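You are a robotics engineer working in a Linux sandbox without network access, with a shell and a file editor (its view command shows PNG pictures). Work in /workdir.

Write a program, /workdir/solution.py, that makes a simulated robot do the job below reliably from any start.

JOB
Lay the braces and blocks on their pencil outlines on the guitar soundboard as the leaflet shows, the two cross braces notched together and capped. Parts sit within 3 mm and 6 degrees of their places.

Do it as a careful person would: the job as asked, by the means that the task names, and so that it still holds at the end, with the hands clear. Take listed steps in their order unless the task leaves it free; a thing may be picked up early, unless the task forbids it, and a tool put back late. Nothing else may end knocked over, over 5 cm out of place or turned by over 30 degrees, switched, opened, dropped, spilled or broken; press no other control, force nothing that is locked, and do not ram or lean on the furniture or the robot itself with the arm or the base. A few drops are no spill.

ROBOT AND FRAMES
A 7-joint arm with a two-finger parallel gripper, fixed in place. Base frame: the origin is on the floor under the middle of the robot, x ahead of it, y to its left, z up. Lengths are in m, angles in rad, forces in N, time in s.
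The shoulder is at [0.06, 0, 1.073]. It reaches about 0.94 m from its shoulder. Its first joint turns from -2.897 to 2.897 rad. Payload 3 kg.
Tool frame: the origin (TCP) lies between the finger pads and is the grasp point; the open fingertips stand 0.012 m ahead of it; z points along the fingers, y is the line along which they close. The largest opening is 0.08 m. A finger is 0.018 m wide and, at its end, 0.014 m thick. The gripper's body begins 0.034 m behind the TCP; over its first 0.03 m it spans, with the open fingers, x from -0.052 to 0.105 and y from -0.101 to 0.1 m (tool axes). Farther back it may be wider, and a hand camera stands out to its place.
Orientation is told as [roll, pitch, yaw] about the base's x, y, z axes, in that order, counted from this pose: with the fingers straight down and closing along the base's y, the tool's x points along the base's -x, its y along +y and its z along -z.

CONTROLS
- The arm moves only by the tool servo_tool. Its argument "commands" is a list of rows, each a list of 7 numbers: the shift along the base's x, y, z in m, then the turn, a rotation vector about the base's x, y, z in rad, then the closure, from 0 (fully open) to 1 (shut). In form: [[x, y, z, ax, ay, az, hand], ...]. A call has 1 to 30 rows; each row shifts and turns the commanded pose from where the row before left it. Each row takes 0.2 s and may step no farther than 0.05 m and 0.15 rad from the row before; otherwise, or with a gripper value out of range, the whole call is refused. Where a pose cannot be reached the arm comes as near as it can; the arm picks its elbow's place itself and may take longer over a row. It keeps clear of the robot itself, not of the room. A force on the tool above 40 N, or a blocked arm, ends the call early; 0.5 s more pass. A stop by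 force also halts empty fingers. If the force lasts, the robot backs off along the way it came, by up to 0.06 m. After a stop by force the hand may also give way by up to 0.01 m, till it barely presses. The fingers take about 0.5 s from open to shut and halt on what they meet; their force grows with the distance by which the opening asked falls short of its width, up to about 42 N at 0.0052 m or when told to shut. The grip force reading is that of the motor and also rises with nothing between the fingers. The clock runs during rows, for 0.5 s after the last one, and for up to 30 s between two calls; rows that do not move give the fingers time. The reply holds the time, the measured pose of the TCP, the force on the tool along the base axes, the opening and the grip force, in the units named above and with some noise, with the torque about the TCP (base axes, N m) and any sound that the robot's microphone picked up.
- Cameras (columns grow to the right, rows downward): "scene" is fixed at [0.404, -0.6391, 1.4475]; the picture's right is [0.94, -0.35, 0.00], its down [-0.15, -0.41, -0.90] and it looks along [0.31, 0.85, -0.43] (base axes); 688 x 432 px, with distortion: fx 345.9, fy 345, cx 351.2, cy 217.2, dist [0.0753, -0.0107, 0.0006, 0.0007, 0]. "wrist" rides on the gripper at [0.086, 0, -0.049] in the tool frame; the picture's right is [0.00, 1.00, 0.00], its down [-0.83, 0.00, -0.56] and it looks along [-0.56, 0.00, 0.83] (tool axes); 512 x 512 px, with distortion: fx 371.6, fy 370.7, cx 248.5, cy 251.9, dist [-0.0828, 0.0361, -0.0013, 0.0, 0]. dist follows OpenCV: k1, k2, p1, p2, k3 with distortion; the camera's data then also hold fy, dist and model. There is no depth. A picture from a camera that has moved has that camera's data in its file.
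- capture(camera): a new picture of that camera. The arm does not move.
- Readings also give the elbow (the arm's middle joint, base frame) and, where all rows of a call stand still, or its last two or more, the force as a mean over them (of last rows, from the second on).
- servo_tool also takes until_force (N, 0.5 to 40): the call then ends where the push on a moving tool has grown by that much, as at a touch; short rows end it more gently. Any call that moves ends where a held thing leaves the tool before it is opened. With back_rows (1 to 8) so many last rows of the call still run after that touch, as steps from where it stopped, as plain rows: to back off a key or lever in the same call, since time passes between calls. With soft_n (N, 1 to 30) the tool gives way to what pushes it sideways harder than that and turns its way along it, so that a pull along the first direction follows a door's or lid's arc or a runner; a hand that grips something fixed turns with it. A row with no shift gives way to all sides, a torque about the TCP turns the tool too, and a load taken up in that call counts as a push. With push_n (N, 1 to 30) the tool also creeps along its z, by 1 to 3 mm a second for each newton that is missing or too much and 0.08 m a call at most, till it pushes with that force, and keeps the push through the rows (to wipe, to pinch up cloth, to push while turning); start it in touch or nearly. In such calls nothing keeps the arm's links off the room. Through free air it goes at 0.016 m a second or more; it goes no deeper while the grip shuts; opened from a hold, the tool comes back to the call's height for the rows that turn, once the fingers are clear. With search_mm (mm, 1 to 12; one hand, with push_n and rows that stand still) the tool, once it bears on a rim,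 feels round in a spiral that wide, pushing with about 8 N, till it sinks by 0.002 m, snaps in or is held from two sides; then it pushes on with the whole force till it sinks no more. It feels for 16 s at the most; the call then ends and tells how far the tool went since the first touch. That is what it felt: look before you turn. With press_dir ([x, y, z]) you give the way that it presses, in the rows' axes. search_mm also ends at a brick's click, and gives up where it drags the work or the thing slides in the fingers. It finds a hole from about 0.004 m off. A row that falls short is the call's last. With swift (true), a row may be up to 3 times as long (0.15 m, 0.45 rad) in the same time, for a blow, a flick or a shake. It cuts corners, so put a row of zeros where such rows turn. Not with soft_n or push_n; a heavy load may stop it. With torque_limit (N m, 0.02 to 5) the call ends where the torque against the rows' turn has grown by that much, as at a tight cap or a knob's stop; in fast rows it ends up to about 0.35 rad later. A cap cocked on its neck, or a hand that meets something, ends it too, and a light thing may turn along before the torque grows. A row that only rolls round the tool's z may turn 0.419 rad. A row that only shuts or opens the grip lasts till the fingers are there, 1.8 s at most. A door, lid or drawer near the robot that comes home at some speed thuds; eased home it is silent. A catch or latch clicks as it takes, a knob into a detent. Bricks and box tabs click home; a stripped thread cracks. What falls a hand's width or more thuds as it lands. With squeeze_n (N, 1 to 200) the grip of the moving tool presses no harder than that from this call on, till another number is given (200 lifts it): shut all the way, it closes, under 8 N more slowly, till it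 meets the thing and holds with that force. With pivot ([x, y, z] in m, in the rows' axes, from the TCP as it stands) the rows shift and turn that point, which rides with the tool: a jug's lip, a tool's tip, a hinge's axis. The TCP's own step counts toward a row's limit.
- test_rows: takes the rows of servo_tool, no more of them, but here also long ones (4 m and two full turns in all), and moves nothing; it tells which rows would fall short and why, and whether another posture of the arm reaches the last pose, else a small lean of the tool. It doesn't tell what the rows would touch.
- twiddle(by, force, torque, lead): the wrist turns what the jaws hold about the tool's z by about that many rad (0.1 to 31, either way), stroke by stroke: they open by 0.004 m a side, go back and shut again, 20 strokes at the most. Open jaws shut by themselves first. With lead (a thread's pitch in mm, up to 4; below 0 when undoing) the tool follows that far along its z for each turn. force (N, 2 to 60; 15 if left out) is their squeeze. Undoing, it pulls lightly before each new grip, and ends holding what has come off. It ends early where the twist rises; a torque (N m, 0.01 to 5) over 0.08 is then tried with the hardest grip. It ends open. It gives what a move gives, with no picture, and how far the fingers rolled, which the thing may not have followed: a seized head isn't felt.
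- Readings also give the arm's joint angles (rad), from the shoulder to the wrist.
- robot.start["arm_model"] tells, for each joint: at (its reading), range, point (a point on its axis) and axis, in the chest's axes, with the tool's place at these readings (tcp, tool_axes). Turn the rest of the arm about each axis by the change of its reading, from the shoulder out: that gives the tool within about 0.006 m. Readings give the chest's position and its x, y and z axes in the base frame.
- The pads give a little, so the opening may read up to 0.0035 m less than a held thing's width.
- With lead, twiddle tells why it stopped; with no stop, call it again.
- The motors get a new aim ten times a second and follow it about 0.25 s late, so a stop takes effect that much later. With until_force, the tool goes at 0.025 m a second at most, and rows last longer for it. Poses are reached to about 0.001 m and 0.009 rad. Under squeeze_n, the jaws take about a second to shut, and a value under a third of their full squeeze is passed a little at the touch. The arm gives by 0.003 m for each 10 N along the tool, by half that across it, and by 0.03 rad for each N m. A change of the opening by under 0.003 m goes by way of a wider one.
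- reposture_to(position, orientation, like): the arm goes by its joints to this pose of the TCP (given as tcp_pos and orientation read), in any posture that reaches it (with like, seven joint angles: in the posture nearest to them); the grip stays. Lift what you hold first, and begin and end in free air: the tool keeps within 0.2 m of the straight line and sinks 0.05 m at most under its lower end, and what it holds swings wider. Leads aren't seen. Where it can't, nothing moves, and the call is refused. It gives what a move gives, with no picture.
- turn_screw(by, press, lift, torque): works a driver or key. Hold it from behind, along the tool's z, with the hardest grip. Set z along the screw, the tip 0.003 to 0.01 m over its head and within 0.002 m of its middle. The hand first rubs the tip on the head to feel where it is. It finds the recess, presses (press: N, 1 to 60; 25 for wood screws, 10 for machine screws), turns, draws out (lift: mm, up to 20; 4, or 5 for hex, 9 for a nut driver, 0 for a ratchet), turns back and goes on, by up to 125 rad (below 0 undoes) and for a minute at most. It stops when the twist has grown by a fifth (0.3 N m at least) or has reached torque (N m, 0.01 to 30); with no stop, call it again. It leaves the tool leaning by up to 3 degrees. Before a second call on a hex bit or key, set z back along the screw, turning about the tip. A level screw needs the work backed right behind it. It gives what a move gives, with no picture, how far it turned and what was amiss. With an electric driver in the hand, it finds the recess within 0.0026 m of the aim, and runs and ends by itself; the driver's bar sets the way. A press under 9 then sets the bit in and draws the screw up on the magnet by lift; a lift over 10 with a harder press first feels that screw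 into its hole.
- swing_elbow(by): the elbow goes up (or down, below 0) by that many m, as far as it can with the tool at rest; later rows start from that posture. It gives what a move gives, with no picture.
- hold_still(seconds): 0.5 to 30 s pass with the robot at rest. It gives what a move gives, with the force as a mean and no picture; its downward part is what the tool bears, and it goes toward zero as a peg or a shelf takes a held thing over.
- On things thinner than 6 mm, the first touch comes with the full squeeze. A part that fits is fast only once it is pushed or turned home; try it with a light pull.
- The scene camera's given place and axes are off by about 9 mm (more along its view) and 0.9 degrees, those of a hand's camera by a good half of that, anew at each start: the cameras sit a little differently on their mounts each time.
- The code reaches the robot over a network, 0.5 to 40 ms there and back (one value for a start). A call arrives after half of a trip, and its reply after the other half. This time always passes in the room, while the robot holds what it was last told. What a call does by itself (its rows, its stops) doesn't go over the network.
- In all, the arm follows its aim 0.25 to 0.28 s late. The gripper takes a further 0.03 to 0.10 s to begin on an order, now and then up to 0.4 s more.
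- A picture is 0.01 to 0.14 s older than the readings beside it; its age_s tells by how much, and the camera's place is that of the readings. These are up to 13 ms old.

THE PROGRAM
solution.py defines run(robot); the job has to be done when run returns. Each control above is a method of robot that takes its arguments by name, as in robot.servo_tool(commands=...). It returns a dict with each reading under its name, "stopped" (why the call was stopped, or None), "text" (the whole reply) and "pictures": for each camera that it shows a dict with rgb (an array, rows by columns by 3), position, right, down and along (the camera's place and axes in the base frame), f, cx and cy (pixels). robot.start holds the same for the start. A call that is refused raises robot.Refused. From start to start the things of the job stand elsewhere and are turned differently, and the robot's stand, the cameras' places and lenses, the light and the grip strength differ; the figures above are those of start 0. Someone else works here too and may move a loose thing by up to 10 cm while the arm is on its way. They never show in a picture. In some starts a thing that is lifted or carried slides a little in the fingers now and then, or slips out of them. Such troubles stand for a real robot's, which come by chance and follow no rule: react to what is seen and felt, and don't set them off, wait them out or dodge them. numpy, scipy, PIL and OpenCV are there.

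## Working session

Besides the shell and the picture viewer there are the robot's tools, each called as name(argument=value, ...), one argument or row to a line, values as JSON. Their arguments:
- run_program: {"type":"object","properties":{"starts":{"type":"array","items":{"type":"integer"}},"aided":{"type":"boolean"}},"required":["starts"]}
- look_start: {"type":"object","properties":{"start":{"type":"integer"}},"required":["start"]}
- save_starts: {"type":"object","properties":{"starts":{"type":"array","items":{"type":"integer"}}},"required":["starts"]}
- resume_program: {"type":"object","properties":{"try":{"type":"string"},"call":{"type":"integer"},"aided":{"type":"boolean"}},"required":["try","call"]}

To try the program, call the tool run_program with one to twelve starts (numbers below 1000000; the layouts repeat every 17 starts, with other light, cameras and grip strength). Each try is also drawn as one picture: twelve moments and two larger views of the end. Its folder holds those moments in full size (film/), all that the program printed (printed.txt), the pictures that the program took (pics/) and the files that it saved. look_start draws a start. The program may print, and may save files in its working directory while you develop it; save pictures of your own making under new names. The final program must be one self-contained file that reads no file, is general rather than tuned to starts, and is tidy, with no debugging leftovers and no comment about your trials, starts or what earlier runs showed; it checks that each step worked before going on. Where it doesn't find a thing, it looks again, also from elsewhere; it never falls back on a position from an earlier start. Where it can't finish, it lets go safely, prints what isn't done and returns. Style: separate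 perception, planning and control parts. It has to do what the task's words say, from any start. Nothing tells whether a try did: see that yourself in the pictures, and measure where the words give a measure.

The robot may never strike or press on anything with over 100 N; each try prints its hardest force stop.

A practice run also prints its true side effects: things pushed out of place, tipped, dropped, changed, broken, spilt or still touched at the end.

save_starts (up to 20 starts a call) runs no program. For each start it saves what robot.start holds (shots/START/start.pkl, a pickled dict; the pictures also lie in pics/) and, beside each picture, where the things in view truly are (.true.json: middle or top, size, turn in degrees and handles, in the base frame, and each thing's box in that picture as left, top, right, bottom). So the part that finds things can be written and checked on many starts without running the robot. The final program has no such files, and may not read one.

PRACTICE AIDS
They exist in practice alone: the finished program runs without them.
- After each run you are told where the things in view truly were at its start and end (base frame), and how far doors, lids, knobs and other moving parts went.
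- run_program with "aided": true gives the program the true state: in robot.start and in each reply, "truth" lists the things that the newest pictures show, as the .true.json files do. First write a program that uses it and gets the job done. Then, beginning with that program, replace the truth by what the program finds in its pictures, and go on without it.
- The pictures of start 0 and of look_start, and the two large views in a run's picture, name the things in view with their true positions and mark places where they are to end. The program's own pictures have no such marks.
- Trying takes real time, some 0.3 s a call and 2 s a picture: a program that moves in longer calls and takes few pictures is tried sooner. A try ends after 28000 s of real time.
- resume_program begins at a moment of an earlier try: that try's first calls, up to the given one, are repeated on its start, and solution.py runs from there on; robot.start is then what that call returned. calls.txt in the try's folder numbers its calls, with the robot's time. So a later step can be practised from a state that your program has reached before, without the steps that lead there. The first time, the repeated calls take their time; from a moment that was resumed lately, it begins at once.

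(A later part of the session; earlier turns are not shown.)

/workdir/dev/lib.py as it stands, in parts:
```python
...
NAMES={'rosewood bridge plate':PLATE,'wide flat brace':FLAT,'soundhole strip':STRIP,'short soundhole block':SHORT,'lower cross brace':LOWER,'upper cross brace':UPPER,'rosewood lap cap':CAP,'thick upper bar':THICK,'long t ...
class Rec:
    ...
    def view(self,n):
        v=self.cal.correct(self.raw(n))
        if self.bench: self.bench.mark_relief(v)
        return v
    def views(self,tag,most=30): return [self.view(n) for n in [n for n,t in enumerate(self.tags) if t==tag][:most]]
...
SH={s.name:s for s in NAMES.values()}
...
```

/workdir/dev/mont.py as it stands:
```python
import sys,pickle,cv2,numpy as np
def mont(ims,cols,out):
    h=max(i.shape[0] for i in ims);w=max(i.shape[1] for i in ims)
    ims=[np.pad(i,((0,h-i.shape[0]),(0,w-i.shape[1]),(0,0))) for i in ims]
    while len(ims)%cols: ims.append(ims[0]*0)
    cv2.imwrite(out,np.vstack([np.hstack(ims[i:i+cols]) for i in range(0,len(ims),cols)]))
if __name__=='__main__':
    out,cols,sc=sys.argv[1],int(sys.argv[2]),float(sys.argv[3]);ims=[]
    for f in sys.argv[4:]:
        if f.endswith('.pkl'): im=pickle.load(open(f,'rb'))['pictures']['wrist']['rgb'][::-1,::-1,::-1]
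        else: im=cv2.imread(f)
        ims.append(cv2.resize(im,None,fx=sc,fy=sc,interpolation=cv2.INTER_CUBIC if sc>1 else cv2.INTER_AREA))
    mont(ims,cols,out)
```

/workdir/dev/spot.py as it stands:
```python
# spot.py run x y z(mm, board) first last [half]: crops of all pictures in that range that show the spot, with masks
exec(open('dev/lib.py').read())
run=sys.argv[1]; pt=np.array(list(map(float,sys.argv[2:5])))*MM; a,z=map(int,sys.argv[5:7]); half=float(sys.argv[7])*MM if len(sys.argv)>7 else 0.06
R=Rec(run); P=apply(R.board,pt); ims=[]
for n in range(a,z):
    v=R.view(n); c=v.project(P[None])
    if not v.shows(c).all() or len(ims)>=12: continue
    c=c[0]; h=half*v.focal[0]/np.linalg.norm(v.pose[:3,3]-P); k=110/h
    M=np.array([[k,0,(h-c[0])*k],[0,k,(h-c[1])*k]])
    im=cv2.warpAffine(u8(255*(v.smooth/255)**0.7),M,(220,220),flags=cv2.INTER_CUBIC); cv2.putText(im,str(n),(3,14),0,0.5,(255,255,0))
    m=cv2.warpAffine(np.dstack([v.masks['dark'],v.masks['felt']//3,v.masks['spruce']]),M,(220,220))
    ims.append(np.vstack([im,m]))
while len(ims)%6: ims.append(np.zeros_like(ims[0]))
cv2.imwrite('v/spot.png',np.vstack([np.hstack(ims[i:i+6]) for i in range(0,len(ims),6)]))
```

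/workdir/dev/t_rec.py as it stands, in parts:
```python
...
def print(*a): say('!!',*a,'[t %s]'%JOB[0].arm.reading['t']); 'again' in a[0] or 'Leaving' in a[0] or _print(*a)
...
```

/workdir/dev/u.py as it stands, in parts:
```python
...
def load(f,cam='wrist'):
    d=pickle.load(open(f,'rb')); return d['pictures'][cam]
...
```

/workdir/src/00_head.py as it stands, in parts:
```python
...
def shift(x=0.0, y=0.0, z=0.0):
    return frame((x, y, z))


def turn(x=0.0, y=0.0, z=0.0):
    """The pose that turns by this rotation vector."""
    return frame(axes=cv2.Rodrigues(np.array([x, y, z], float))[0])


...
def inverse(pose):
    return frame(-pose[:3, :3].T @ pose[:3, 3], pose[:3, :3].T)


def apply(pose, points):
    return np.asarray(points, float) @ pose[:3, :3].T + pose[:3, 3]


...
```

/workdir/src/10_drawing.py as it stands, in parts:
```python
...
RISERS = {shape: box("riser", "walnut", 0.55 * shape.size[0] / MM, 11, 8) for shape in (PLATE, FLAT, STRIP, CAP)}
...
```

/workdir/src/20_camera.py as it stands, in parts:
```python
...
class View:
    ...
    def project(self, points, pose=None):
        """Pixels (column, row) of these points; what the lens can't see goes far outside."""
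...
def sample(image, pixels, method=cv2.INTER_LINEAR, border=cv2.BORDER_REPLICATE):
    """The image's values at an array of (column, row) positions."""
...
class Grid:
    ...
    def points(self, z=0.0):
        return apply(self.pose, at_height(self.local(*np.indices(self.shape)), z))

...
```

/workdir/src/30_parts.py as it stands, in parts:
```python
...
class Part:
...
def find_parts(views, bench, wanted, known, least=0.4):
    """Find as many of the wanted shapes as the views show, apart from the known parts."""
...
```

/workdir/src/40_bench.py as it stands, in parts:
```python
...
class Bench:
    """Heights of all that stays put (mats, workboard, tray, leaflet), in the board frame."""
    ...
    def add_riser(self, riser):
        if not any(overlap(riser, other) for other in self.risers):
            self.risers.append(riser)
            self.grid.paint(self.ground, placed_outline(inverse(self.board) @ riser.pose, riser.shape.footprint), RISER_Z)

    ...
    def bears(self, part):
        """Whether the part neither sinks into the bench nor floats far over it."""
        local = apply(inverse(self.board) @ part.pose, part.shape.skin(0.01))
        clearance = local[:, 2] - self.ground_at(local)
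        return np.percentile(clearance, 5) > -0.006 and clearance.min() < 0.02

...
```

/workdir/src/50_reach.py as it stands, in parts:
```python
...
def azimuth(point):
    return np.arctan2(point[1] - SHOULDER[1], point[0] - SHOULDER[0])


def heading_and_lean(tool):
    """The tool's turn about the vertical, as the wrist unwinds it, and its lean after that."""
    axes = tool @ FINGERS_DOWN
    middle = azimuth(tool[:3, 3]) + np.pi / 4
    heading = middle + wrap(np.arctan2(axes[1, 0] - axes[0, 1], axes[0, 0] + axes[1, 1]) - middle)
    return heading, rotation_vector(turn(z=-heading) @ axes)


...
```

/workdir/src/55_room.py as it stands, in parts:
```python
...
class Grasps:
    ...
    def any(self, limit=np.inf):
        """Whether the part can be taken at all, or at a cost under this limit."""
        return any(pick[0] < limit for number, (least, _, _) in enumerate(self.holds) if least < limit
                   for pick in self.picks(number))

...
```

View /workdir/v/spot.png

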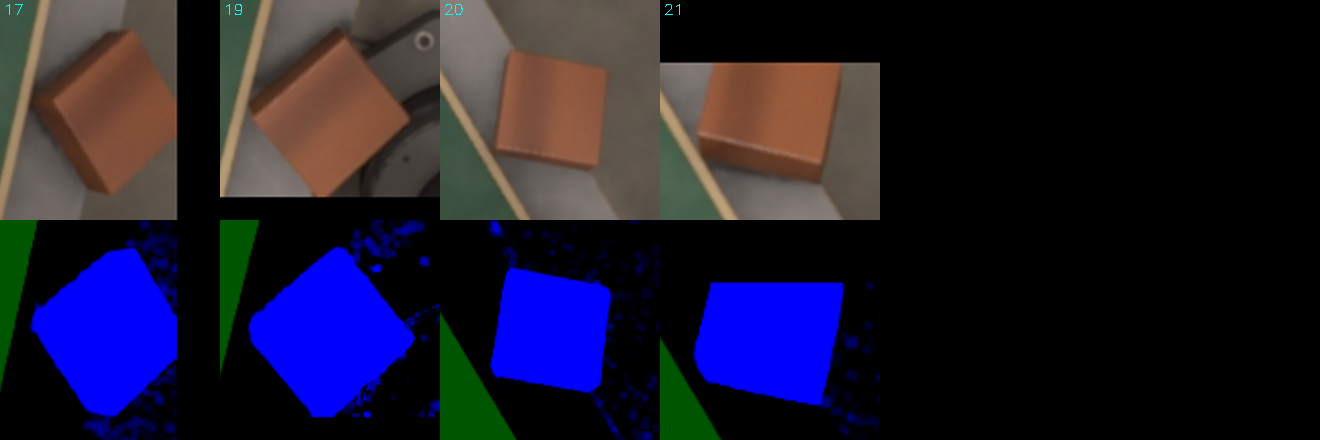

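```bash
cd /workdir && cat > dev/near.py <<'E'
# replays the searches after drops: near.py [v] run:tagnumber ...   (or run for all of them)
exec(open('dev/lib.py').read())
def cases(run):
    R=Rec(run); R.bench=b=Bench(R.board,R.views('survey')); out=[]
    for tag in dict.fromkeys(t for t in R.tags if t.startswith('near')):
        n=int(tag[4:]); st=[s for s in R.r['states'] if s[0]<=n][-1]
        for size,pose in st[2]: b.add_riser(Part(min(RISERS.values(),key=lambda s:np.abs(s.size-size).sum()),pose))
        parts=[Part(SH[m],p,sure=s) for m,p,s in st[1]]
        idx=[i for i,t in enumerate(R.tags) if t==tag]
        truth={(t['name'],tuple(t['centre'])):t for i in idx for t in R.log[i]['truth'] or [] if t['name'] in NAMES}.values()
        lost=[t for t in truth if not any(np.linalg.norm(p.middle-t['centre'])<0.003 and p.shape is NAMES[t['name']] for p in parts)]
        yield R,b,n,idx,parts,lost
def one(R,b,n,idx,parts,lost,name):
    for t in lost:
        s=NAMES[t['name']]; c=np.array(t['centre'])
        allt=[u for i in idx for u in R.log[i]['truth'] or []]
        cand=[p for p in parts if p.shape is s and not any(np.linalg.norm(p.middle-u['centre'])<0.003 for u in allt if 'centre' in u)]
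        if not cand: continue
        gone=min(cand,key=lambda p:np.linalg.norm(p.middle-c)); known=[p for p in parts if p is not gone]
        vs=[R.view(i) for i in idx]; t0=time.time(); found=find_parts(vs,b,[s],known)
        res=' '.join('%s err %s tilt %.0f fit %.2f'%('ok ' if np.linalg.norm(p.middle-c)<0.005 else 'BAD',((p.middle-c)*1e3).round(),np.degrees(np.arccos(p.pose[2,2])),p.fit) for p in found) or 'NONE'
        print(name[-7:],n,len(idx),s.name,(apply(inverse(R.board),c)*1e3).round(),t['tilt'],'->',res,'%.1fs'%(time.time()-t0),flush=True)
if __name__=='__main__':
  for a in sys.argv[1:]:
    run,*only=a.split(':')
    for c in cases('runs/'+run):
        if not only or str(c[2]) in only: one(*c,run)
E
(timeout 560 python3 dev/near.py 018_start34 018_start38 018_start39 018_start40 018_start41 018_start42 > /tmp/n1.txt &  timeout 560 python3 dev/near.py 018_start43 018_start45 018_start46 018_start47 018_start49 018_start50 > /tmp/n2.txt; wait); cat /tmp/n1.txt /tmp/n2.txt | sed 's/  */ /g'
```

```text
start34 57 5 soundhole strip [-94. 225. -19.] 90 -> ok err [-0. 0. -0.] tilt 90 fit 0.63 1.1s
start34 126 5 long tone bar [ 17. -176. 6.] 0 -> ok err [-0. 0. -0.] tilt 0 fit 0.75 1.7s
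start34 155 5 finger brace [ 70. -16. 5.] 0 -> ok err [-0. -0. -0.] tilt 0 fit 0.79 1.4s
start34 191 5 neck block [ -657. -1136. -750.] 90 -> NONE 2.6s
start38 29 5 wide flat brace [ 25. 226. -22.] 0 -> ok err [0. 0. 1.] tilt 0 fit 0.84 1.1s
start38 234 5 finger brace [ 99. -46. 5.] 0 -> ok err [ 0. 0. -1.] tilt 0 fit 0.79 1.4s
start39 85 5 thick upper bar [ 43. -56. 19.] 6 -> ok err [-0. 0. -1.] tilt 0 fit 0.53 3.4s
start39 111 5 long tone bar [ 22. -157. 3.] 90 -> ok err [ 0. 0. -0.] tilt 90 fit 0.67 1.3s
start39 192 5 tail block [ -90. -482. 10.] 14 -> ok err [-0. 1. -0.] tilt 14 fit 0.70 2.4s
start40 54 5 soundhole strip [-19. 241. -12.] 103 -> ok err [ 0. -0. -1.] tilt 90 fit 0.65 1.0s
start40 54 5 lap cap [-48. 289. -2.] 0 -> ok err [ 0. -0. 0.] tilt 0 fit 0.73 1.9s
start40 152 5 lap cap [-46. 290. -2.] 0 -> ok err [1. 0. 0.] tilt 0 fit 0.64 1.0s
start40 189 5 finger brace [ 117. -239. -19.] 0 -> ok err [ 1. 1. -1.] tilt 1 fit 0.69 1.4s
start41 71 5 upper cross brace [ 6. 351. -5.] 95 -> ok err [-0. -0. 1.] tilt 90 fit 0.64 2.0s
start41 118 5 thick upper bar [ 2. 121. 7.] 0 -> ok err [0. 0. 0.] tilt 0 fit 0.80 1.5s
start41 150 5 long tone bar [-196. -353. -22.] 90 -> ok err [-0. 1. -0.] tilt 90 fit 0.72 1.4s
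start41 181 5 long tone bar [ 9. 363. -7.] 0 -> ok err [ 0. 0. -0.] tilt 0 fit 0.73 1.3s
start41 181 5 neck block [113. 423. 15.] 0 -> NONE 17.2s
start41 221 5 neck block [113. 423. 15.] 0 -> NONE 16.3s
start41 221 5 finger brace [ -52. -161. 4.] 0 -> ok err [-0. -0. -0.] tilt 0 fit 0.78 1.2s
start41 254 5 neck block [ 4. 182. 27.] 0 -> NONE 10.1s
start41 268 5 neck block [ 4. 182. 27.] 0 -> NONE 2.3s
start41 329 5 tail block [ -17. -248. 1.] 101 -> BAD err [-309. 470. 24.] tilt 23 fit 0.57 5.7s
start41 343 5 tail block [ -17. -248. 1.] 101 -> BAD err [-782. 536. 14.] tilt 13 fit 0.48 8.8s
start41 351 5 tail block [ -17. -248. 1.] 101 -> NONE 2.9s
start42 29 5 wide flat brace [ -0. 147. 2.] 0 -> ok err [ 0. -0. 0.] tilt 0 fit 0.75 0.9s
start42 97 5 long tone bar [ 33. -218. 3.] 0 -> ok err [ 0. -0. -0.] tilt 0 fit 0.71 1.3s
start42 154 5 neck block [ -73. -263. 7.] 85 -> BAD err [178. 529. 18.] tilt 19 fit 0.41 2.8s
start42 168 5 neck block [ -73. -263. 7.] 85 -> BAD err [-62. 909. 12.] tilt 77 fit 0.53 4.3s
start42 176 5 neck block [ -73. -263. 7.] 85 -> NONE 2.0s
start42 213 5 neck block [ 76. 311. 16.] 180 -> ok err [-0. 0. -0.] tilt 1 fit 0.56 4.4s
start42 235 5 tail block [ -26. -494. -16.] 90 -> ok err [ 0. -0. -0.] tilt 90 fit 0.75 2.3s
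start43 36 5 bridge plate [ 53. 163. 5.] 11 -> NONE 8.4s
start43 199 5 finger brace [ 51. -358. -7.] 0 -> ok err [-1. 0. -0.] tilt 0 fit 0.78 1.9s
start43 243 5 tail block [ -26. -268. 16.] 0 -> ok err [-0. -0. 0.] tilt 0 fit 0.58 1.8s
start45 36 5 bridge plate [11. 4. 2.] 0 -> ok err [ 0. 0. -1.] tilt 0 fit 0.83 1.0s
start45 97 5 lap cap [-53. 210. -1.] 0 -> BAD err [ 84. 483. -17.] tilt 92 fit 0.54 2.7s
start45 118 4 lap cap [-53. 210. -1.] 0 -> NONE 2.4s
start45 247 5 finger brace [ 109. -310. -7.] 0 -> ok err [ 0. 0. -0.] tilt 1 fit 0.84 1.3s
start45 277 5 lap cap [-53. 210. -1.] 0 -> ok err [-0. 1. 0.] tilt 0 fit 0.87 1.5s
start45 277 5 neck block [-21. 16. 43.] 0 -> NONE 13.7s
start46 36 5 bridge plate [ 8. -26. 2.] 0 -> ok err [ 0. 0. -1.] tilt 0 fit 0.83 3.0s
start46 69 5 soundhole strip [-12. 243. -21.] 180 -> NONE 3.5s
start46 166 5 long tone bar [ -4. -278. -6.] 0 -> ok err [0. 0. 0.] tilt 0 fit 0.80 1.4s
start47 50 5 soundhole strip [53. 90. 3.] 0 -> ok err [ 0. -0. 0.] tilt 0 fit 0.78 1.0s
start47 89 5 lap cap [-17. 315. -10.] 0 -> ok err [-0. 0. 0.] tilt 0 fit 0.62 1.1s
start47 124 5 long tone bar [ 15. -126. 6.] 0 -> NONE 3.0s
start47 261 5 finger brace [ 119. -258. -7.] 0 -> ok err [-1. 0. -0.] tilt 1 fit 0.66 1.2s
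start47 335 5 tail block [ -87. -530. -16.] 90 -> ok err [-0. 0. -0.] tilt 90 fit 0.78 2.5s
start47 350 5 tail block [ -56. -245. 2.] 101 -> NONE 3.4s
start49 43 5 soundhole strip [-40. 308. -1.] 0 -> ok err [ 0. 0. -0.] tilt 0 fit 0.66 1.4s
start49 43 5 short soundhole block [-115. 218. -20.] 0 -> ok err [-0. -1. -0.] tilt 1 fit 0.51 1.4s
start49 174 5 lower cross brace [16. 51. 10.] 1 -> ok err [ 0. 0. -0.] tilt 1 fit 0.74 3.8s
start49 203 5 lap cap [-26. 220. -22.] 180 -> ok err [-1. -0. 1.] tilt 2 fit 0.45 0.9s
start49 300 4 lap cap [-26. 220. -22.] 180 -> NONE 2.4s
start49 352 5 short soundhole block [-115. 218. -20.] 0 -> ok err [-1. -0. 2.] tilt 11 fit 0.43 1.0s
start49 360 5 short soundhole block [-115. 218. -20.] 0 -> NONE 2.6s
start49 360 5 lap cap [-26. 220. -22.] 180 -> BAD err [ 7. 176. 29.] tilt 26 fit 0.74 2.3s
start49 368 5 short soundhole block [-115. 218. -20.] 0 -> ok err [-1. -2. 0.] tilt 91 fit 0.55 1.3s
start49 368 5 lap cap [-26. 220. -22.] 180 -> BAD err [-203. 502. 8.] tilt 2 fit 0.53 4.5s
start49 377 5 short soundhole block [-115. 218. -20.] 0 -> BAD err [296. 5. 26.] tilt 91 fit 0.42 3.1s
start49 377 5 lap cap [-26. 220. -22.] 180 -> BAD err [ 25. 397. 9.] tilt 95 fit 0.66 2.6s
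start49 377 5 thick upper bar [16. 3. 22.] 13 -> ok err [-1. 0. -0.] tilt 8 fit 0.44 2.3s
start49 440 5 short soundhole block [-115. 218. -20.] 0 -> NONE 2.1s
start49 440 5 lap cap [-26. 220. -22.] 180 -> BAD err [ 395. -644. 16.] tilt 90 fit 0.62 2.2s
start49 440 5 neck block [ 114. -412. 2.] 90 -> ok err [ 0. -0. 0.] tilt 90 fit 0.64 3.5s
start50 43 5 short soundhole block [-81. 171. 3.] 90 -> ok err [-0. 0. 0.] tilt 90 fit 0.70 2.0s
start50 68 5 short soundhole block [-156. -330. -9.] 90 -> ok err [-0. -0. -0.] tilt 90 fit 0.72 1.1s
start50 200 5 upper cross brace [ 30. 183. 4.] 97 -> ok err [0. 0. 1.] tilt 90 fit 0.61 2.5s
start50 240 5 thick upper bar [ 1. -299. 1.] 86 -> ok err [-1. -0. -1.] tilt 90 fit 0.67 1.4s
start50 240 5 neck block [-102. -353. 16.] 0 -> ok err [-0. 0. -0.] tilt 0 fit 0.61 6.2s
start50 257 5 neck block [-102. -353. 16.] 0 -> ok err [ 0. 0. -0.] tilt 1 fit 0.56 3.1s
start50 299 5 long tone bar [ 112. -245. 2.] 6 -> ok err [ 0. -0. -1.] tilt 4 fit 0.79 1.3s
start50 299 5 neck block [ -99. -354. 16.] 0 -> BAD err [163. 640. 1.] tilt 102 fit 0.56 9.3s
```

```bash
cd /workdir && python3 dev/spot.py runs/018_start41 4 182 27 254 260 80 && cp v/spot.png v/s1.png && python3 dev/spot.py runs/018_start41 -17 -248 1 329 335 80 && cp v/spot.png v/s2.png && python3 dev/spot.py runs/018_start43 53 163 5 36 42 100 && python3 -c "
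import cv2,numpy as np
cv2.imwrite('v/spot.png',np.vstack([cv2.imread(f)[:440,:1100] for f in ('v/s1.png','v/s2.png','v/spot.png')]))"
```

```text
(no output)
```

View /workdir/v/spot.png

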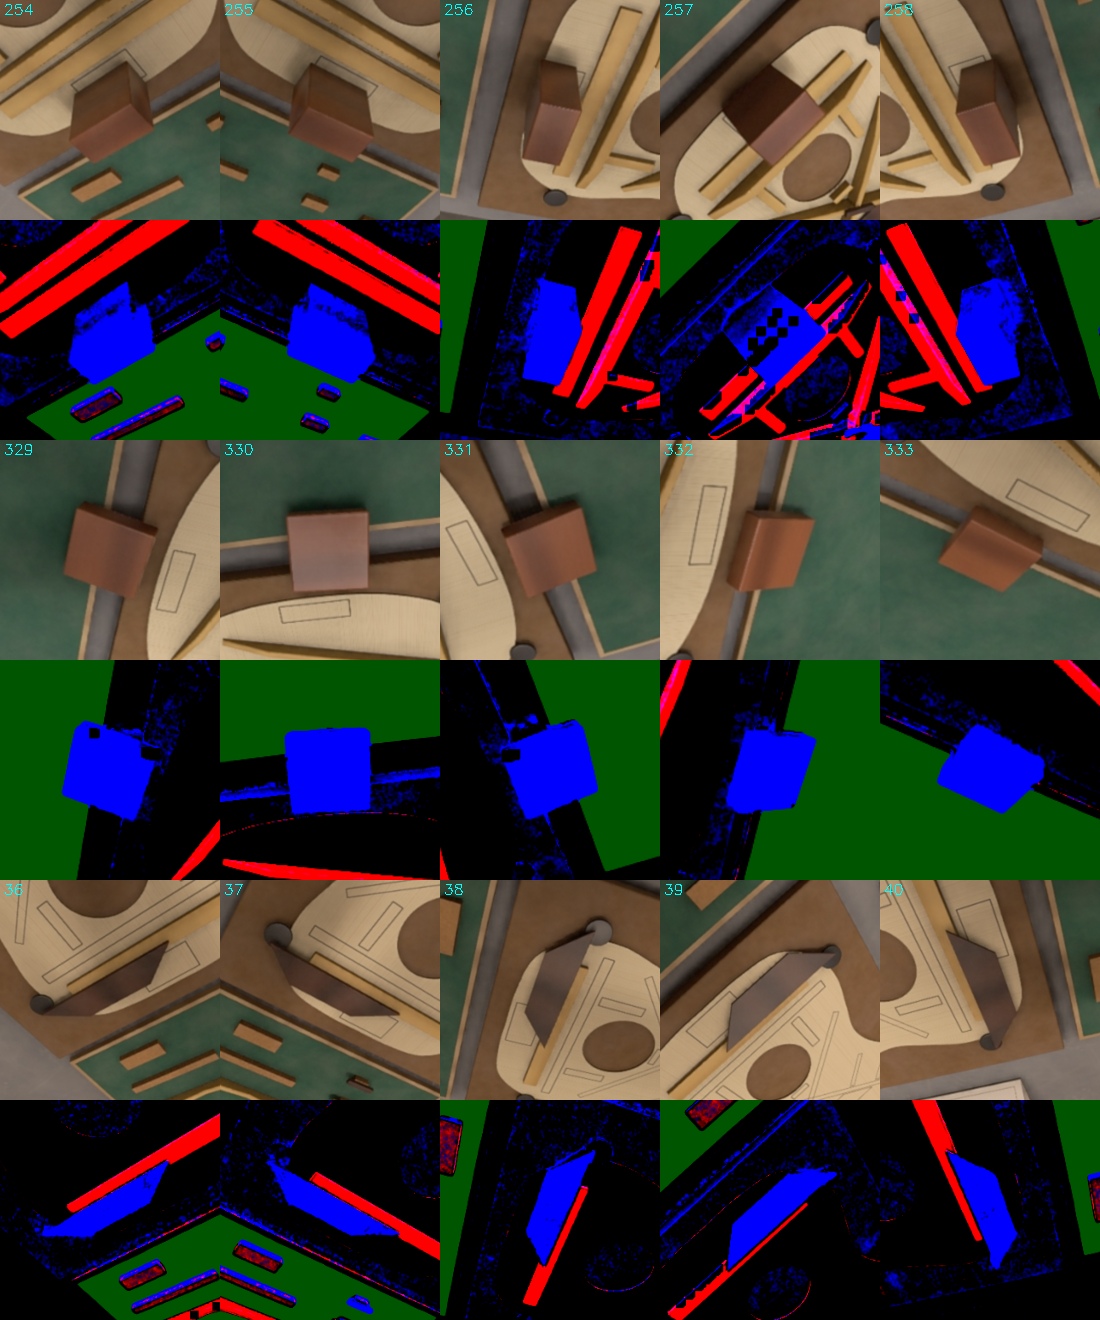

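```bash
cd /workdir && cat > dev/why.py <<'E'
exec(open('dev/near.py').read().split("if __name__")[0])
C=[None]
_g=guesses
def guesses(shape,points,ground,lenient):
    gs=list(_g(shape,points,ground,lenient)); c=apply(inverse(B.board),C[0])
    if np.linalg.norm(points[:,:2]-c[:2],axis=1).min()<0.02: print('   blob',len(points),(points.mean(0)*1e3).round(),(np.ptp(points,axis=0)*1e3).round(),'guesses',len(gs),'lenient',lenient)
    return gs
_c=crispness
def crispness(part,views,others):
    r=_c(part,views,others)
    if np.linalg.norm(part.middle-C[0])<0.03: print('      option',((part.middle-C[0])*1e3).round(1),'tilt %.0f crisp %.2f seen %.1f'%(np.degrees(np.arccos(part.pose[2,2])),r,part.seen),B.bears(part))
    return r
for a in sys.argv[1:]:
    run,n,name=a.split(':')
    for c in cases('runs/'+run):
        if str(c[2])==n:
            B=c[1]
            for t in c[5]:
                if name in t['name']: C[0]=np.array(t['centre']); one(*c[:5],[t],run)
E
timeout 500 python3 dev/why.py 018_start41:254:neck 018_start41:329:tail 018_start43:36:plate 018_start47:124:tone 018_start46:69:strip 018_start42:154:neck | awk '!s[$0]++' | cut -c1-150 | head -70
```

```text
   blob 1293 [ 12. 188.   3.] [126.  60.  36.] guesses 0 lenient False
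   blob 1293 [ 12. 188.   3.] [126.  60.  36.] guesses 0 lenient True
start41 254 5 neck block [  4. 182.  27.] 0 -> NONE 11.6s
   blob 2215 [   8. -243.  -10.] [206.  64.  36.] guesses 0 lenient False
start41 329 5 tail block [ -17. -248.    1.] 101 -> BAD err [-309.  470.   24.] tilt 23 fit 0.57 6.0s
   blob 1297 [ 59. 162.   1.] [127.  33.  21.] guesses 4 lenient False
      option [-0.7 -0.9 -0.6] tilt 2 crisp 0.50 seen 4.0 True
      option [-0.6 -0.8 -0.6] tilt 2 crisp 0.50 seen 4.0 True
   blob 1297 [ 59. 162.   1.] [127.  33.  21.] guesses 4 lenient True
start43 36 5 bridge plate [ 53. 163.   5.] 11 -> NONE 6.8s
   blob 63 [ -10. -120.    8.] [28.  8. 18.] guesses 0 lenient False
   blob 20 [  16. -125.    8.] [ 9.  6. 15.] guesses 0 lenient False
   blob 28 [  39. -132.    5.] [ 9.  6. 15.] guesses 0 lenient False
   blob 63 [ -10. -120.    8.] [28.  8. 18.] guesses 0 lenient True
   blob 20 [  16. -125.    8.] [ 9.  6. 15.] guesses 0 lenient True
   blob 28 [  39. -132.    5.] [ 9.  6. 15.] guesses 0 lenient True
start47 124 5 long tone bar [  15. -126.    6.] 0 -> NONE 1.7s
   blob 141 [-12. 243. -18.] [42.  9.  9.] guesses 2 lenient False
      option [-0.5 -0.2 -0.4] tilt 0 crisp 0.61 seen 5.2 False
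      option [-0.6 -0.1  1.8] tilt 90 crisp 0.29 seen 5.4 True
   blob 141 [-12. 243. -18.] [42.  9.  9.] guesses 2 lenient True
start46 69 5 soundhole strip [-12. 243. -21.] 180 -> NONE 2.6s
   blob 2209 [ -62. -253.   -7.] [172.  80.  36.] guesses 0 lenient False
start42 154 5 neck block [ -73. -263.    7.] 85 -> BAD err [178. 529.  18.] tilt 19 fit 0.41 2.4s
```

```bash
cd /workdir && python3 dev/spot.py runs/018_start47 15 -126 6 124 130 120 && python3 - <<'E'
exec(open('/workdir/dev/lib.py').read())
R=Rec('runs/018_start47'); print(R.cal.colour)
for n in range(124,129):
    v=R.view(n); 
    red,green,blue=np.moveaxis(np.log((v.smooth+3)/(R.cal.colour+3)),2,0)
    out=[]
    for pts in (apply(R.board@shift(0.015,-0.1285)@turn(z=np.radians(168.2)),[(x,0,0.012) for x in np.linspace(-.05,.05,20)]),apply(R.board,[(x,-0.17,0) for x in np.linspace(-.05,.05,20)])):
        px=v.project(pts); out.append([float(np.median(sample(a,px)).round(2)) for a in (red-green,green-blue,green)])
    print(n,out)
E
```

```text
[141.28  112.722  78.441]
124 [[0.15000000596046448, 0.33000001311302185, -0.25], [0.019999999552965164, 0.009999999776482582, -0.20000000298023224]]
125 [[0.15000000596046448, 0.3100000023841858, -0.27000001072883606], [0.009999999776482582, -0.0, -0.11999999731779099]]
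126 [[0.14000000059604645, 0.2800000011920929, -0.28999999165534973], [-0.0, 0.0, 0.009999999776482582]]
127 [[0.09000000357627869, 0.17000000178813934, -0.23999999463558197], [-0.009999999776482582, 0.009999999776482582, 0.05000000074505806]]
128 [[0.14000000059604645, 0.27000001072883606, -0.3700000047683716], [0.0, 0.009999999776482582, -0.019999999552965164]]
```

View /workdir/v/spot.png

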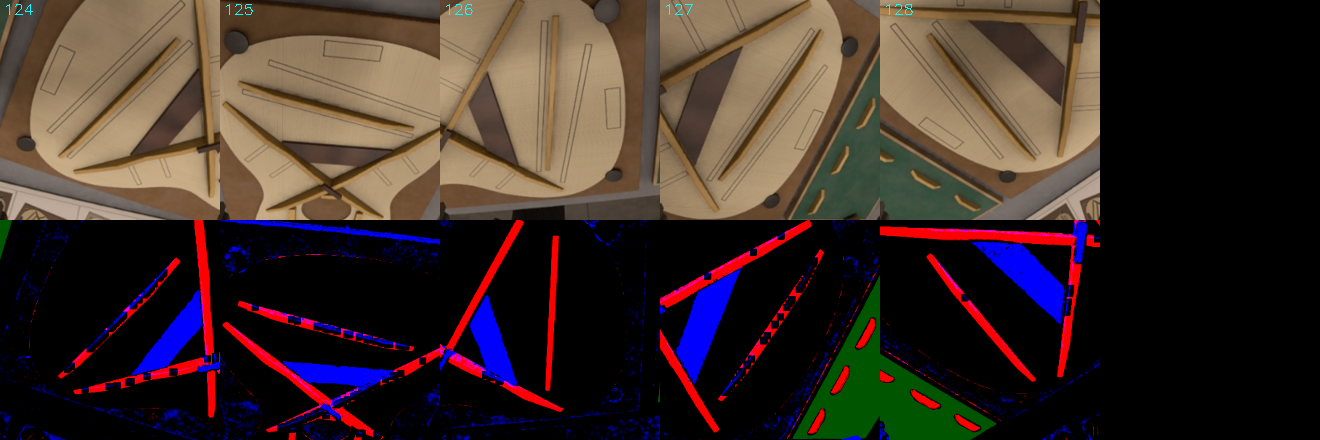

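```bash
cd /workdir && grep -h "no headway" runs/018*/log.txt | head; python3 - <<'E'
import pickle,numpy as np,re,glob
np.set_printoptions(suppress=True,precision=2,linewidth=160)
for s,pics in ((47,range(105,111)),(41,range(97,102)),(41,range(171,180)),(49,range(400,405))):
    r=pickle.load(open(f'/workdir/runs/018_start{s}/rec.pkl','rb'))
    for n in pics:
        l=r['log'][n]; print(s,n,l['tag'],np.array(l['joints']),l['tool'][:3,3],l['tool'][:3,2])
E
grep -c reposture runs/018*/calls.txt; grep -c swing runs/018*/calls.txt
```

```text
!! Trying again: the arm makes no headway. [t 840.2]
!! Leaving out a view: the arm makes no headway. [t 1519.5]
!! Leaving out a view: the arm makes no headway. [t 931.9]
!! Leaving out a view: the arm makes no headway. [t 810.1]
!! Leaving out a view: the arm makes no headway. [t 822.9]
!! Leaving out a view: the arm makes no headway. [t 1716.2]
!! Leaving out a view: the arm makes no headway. [t 2354.5]
47 105 close104 [ 1.48  0.36 -0.61  2.27  0.35  0.6   0.26] [0.42 0.4  0.87] [ 0.01  0.   -1.  ]
47 106 close104 [ 1.26  0.48 -0.46  1.99  0.33  0.96  1.49] [0.43 0.42 0.87] [-0.19 -0.12 -0.98]
47 107 close107 [ 0.12  1.15 -0.36  0.98  1.09  1.54  1.8 ] [0.79 0.08 0.84] [-0.18  0.71 -0.68]
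47 108 near108 [-0.15  0.44  0.3   1.78 -0.15  0.93 -0.63] [0.71 0.08 0.96] [ 0.01  0.01 -1.  ]
47 109 near108 [-0.23  0.79  0.47  1.25 -0.35  1.18 -1.79] [0.8  0.07 0.96] [-0.    0.01 -1.  ]
47 110 near108 [ 0.    0.95  0.49  1.01 -0.64  1.29 -2.51] [0.82 0.17 0.95] [ 0.08 -0.2  -0.98]
41 97 close96 [ 1.24  0.99  0.43  0.85 -0.57  1.27 -3.42] [0.2  0.8  0.98] [ 0.2   0.09 -0.98]
41 98 close96 [ 0.96  0.9   0.47  1.07 -0.24  1.07 -2.7 ] [0.3  0.76 0.98] [-0.09  0.2  -0.98]
41 99 take99 [ 1.52  0.98 -0.05  1.24 -1.31  0.92 -2.69] [0.23 0.79 0.88] [ 0.81  0.3  -0.5 ]
41 100 close100 [ 0.55  0.04  0.15  2.32 -0.    0.78 -2.45] [0.45 0.33 0.96] [-0.01 -0.   -1.  ]
41 101 close100 [ 0.47 -0.23  0.22  2.65  0.09  0.72 -0.94] [0.38 0.26 0.96] [ 0.    0.01 -1.  ]
41 171 take171 [ 1.41  0.97  0.13  1.24 -1.38  0.97 -2.72] [0.23 0.79 0.88] [ 0.79  0.28 -0.54]
41 172 close172 [ 1.06  0.88  0.49  1.27 -0.66  1.02 -3.32] [0.23 0.75 0.91] [ 0.2   0.09 -0.97]
41 173 close172 [ 1.1   1.04  0.4   0.89 -0.35  1.27 -2.38] [0.27 0.76 0.91] [-0.01 -0.01 -1.  ]
41 174 close172 [ 1.42  0.96 -0.12  1.02  0.1   1.15  0.92] [0.23 0.76 0.9 ] [ 0.01  0.01 -1.  ]
41 175 close172 [ 1.21  1.04  0.38  0.95 -0.58  1.17 -3.12] [0.22 0.78 0.9 ] [ 0.22  0.04 -0.98]
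41 176 close172 [ 1.18  1.17  0.34  0.67 -0.3   1.34 -2.12] [0.26 0.78 0.91] [-0.01 -0.   -1.  ]
41 177 close172 [ 1.44  0.87 -0.15  1.15  0.12  1.12  1.07] [0.23 0.75 0.92] [ 0.01  0.01 -1.  ]
41 178 close172 [ 1.18  1.    0.4   0.98 -0.59  1.22 -2.97] [0.23 0.77 0.91] [ 0.22 -0.   -0.98]
41 179 close172 [ 1.11  1.01  0.35  0.95 -0.3   1.24 -1.95] [0.27 0.75 0.91] [-0.01 -0.   -1.  ]
49 400 close399 [ 0.76  0.32 -0.22  2.23  0.13  0.6  -0.43] [0.53 0.28 0.87] [ 0.    0.01 -1.  ]
49 401 close399 [ 1.06  0.38 -0.47  2.17  0.28  0.64  1.07] [0.53 0.31 0.87] [ 0.01 -0.   -1.  ]
49 402 close402 [ 0.07  1.18 -0.31  0.91  1.05  1.54  1.82] [0.8  0.08 0.84] [-0.17  0.71 -0.68]
49 403 close402 [ 0.5   0.76 -0.35  1.54  0.3   0.88  0.51] [0.75 0.15 0.86] [ 0.01 -0.   -1.  ]
49 404 take404 [ 0.27  0.85 -0.1   1.44  0.09  0.86 -0.63] [0.77 0.14 0.83] [-0. -0. -1.]
runs/018_start34/calls.txt:0
runs/018_start38/calls.txt:0
runs/018_start39/calls.txt:1
runs/018_start40/calls.txt:0
runs/018_start41/calls.txt:4
runs/018_start42/calls.txt:3
runs/018_start43/calls.txt:0
runs/018_start45/calls.txt:1
runs/018_start46/calls.txt:0
runs/018_start47/calls.txt:0
runs/018_start49/calls.txt:2
runs/018_start50/calls.txt:0
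runs/018_start34/calls.txt:12
runs/018_start38/calls.txt:13
runs/018_start39/calls.txt:41
runs/018_start40/calls.txt:21
runs/018_start41/calls.txt:19
runs/018_start42/calls.txt:12
runs/018_start43/calls.txt:8
runs/018_start45/calls.txt:5
runs/018_start46/calls.txt:5
runs/018_start47/calls.txt:18
runs/018_start49/calls.txt:14
runs/018_start50/calls.txt:42
```

```bash
cd /workdir && python3 - <<'E'
exec(open('/workdir/dev/lib.py').read())
for s,n in ((47,107),(49,402),(41,99),(41,171),(41,172)):
    l=pickle.load(open(f'/workdir/runs/018_start{s}/rec.pkl','rb'))['log'][n]
    h,lean=heading_and_lean(l['tool']); print(s,n,np.degrees(h-azimuth(l['tool'][:3,3])-np.pi/4).round(1),np.degrees(lean).round())
E
awk '$2>=790 && $2<=850' runs/018_start41/calls.txt | awk '{printf "%s:%s:%s ",$1,$2,substr($4,1,3)}'; echo; awk '$2>=1490 && $2<=1525' runs/018_start41/calls.txt | awk '{printf "%s:%s:%s ",$1,$2,substr($4,1,3)}'; grep -n "PLACE 6" -A40 runs/018_start41/log.txt | grep -A8 "45\. " | cut -c1-140 | head -14
```

```text
47 107 -178.6 [-37.  30.   0.]
49 402 -178.0 [-37.  30.  -0.]
41 99 167.3 [60.  0. -0.]
41 171 167.3 [57. -0.  0.]
41 172 165.5 [13.  1. -0.]
542:790.6:ser 543:791.4:ser 544:792.3:ser 545:793.2:ser 546:794.0:ser 547:794.9:ser 548:795.9:ser 549:796.8:ser 550:797.6:ser 551:798.4:ser 552:799.3:ser 553:800.1:ser 554:802.0:ser 555:804.3:ser 556:805.2:ser 557:809.1:ser 558:813.1:rep 559:820.3:ser 560:826.9:ser 561:833.4:ser 562:837.5:ser 563:838.7:ser 564:840.2:ser 565:841.4:ser 566:843.5:ser 567:845.7:ser 568:846.4:ser 569:846.5:cap 570:848.7:ser 
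1009:1490.0:ser 1010:1490.8:ser 1011:1490.8:cap 1012:1492.2:ser 1013:1493.0:ser 1014:1493.7:ser 1015:1494.5:ser 1016:1499.4:ser 1017:1503.2:ser 1018:1504.5:ser 1019:1506.1:ser 1020:1508.0:ser 1021:1509.1:ser 1022:1511.1:ser 1023:1511.9:ser 1024:1512.6:ser 1025:1513.4:ser 1026:1514.2:ser 1027:1514.9:ser 1028:1515.7:ser 1029:1516.4:ser 1030:1517.2:ser 1031:1517.9:ser 1032:1518.7:ser 1033:1519.5:ser 1034:1522.3:ser 1035:1523.1:ser 1036:1523.1:cap 93-  take upper cross brace [45.   0.  12.5] lean 92/8 open 0.050 cost 1.0 to [ 31. 337.  -9.]
94-   feel False [ 0.18  0.4  -0.88] [ 0.26  0.11 -0.22] [-1.6, 0.5, 0.8]
95-   feel False [-0.12  0.5  -0.57] [-0.17  0.13 -0.22] [0.1, -0.6, -0.9]
96-  held w 6.3 f 40.0 [-45.    0.   12.5]
97-   feel True [-0.1 -0.6 43.3] [ 0.11 -0.04 -0.  ] [0.2, -0.7, 0.7]
98-!! Trying again: the arm makes no headway. [t 840.2]
99:PLACE 6 upper cross brace
100-  examined upper cross brace [-82.7  23.7  15.1] yaw -152.7 tilt 7.4 fit 0.73 err [ 0.2  0.3 -0.4] 7 t 856.0 pic 103
101-  take upper cross brace [-0.   0.  18.1] lean 7/0 open 0.019 cost 0.7 to [-21. -19.   0.]
102-   feel False [-1.22 -0.63 -0.77] [ 0.01 -0.16  0.07] [-0.4, 0.3, 0.4]
103-   feel False [-0.62 -0.43  0.18] [ 0.01 -0.16  0.07] [-0.5, -0.4, 0.2]
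104-  held w 6.4 f 29.2 [-0.6  0.  18.4]
```

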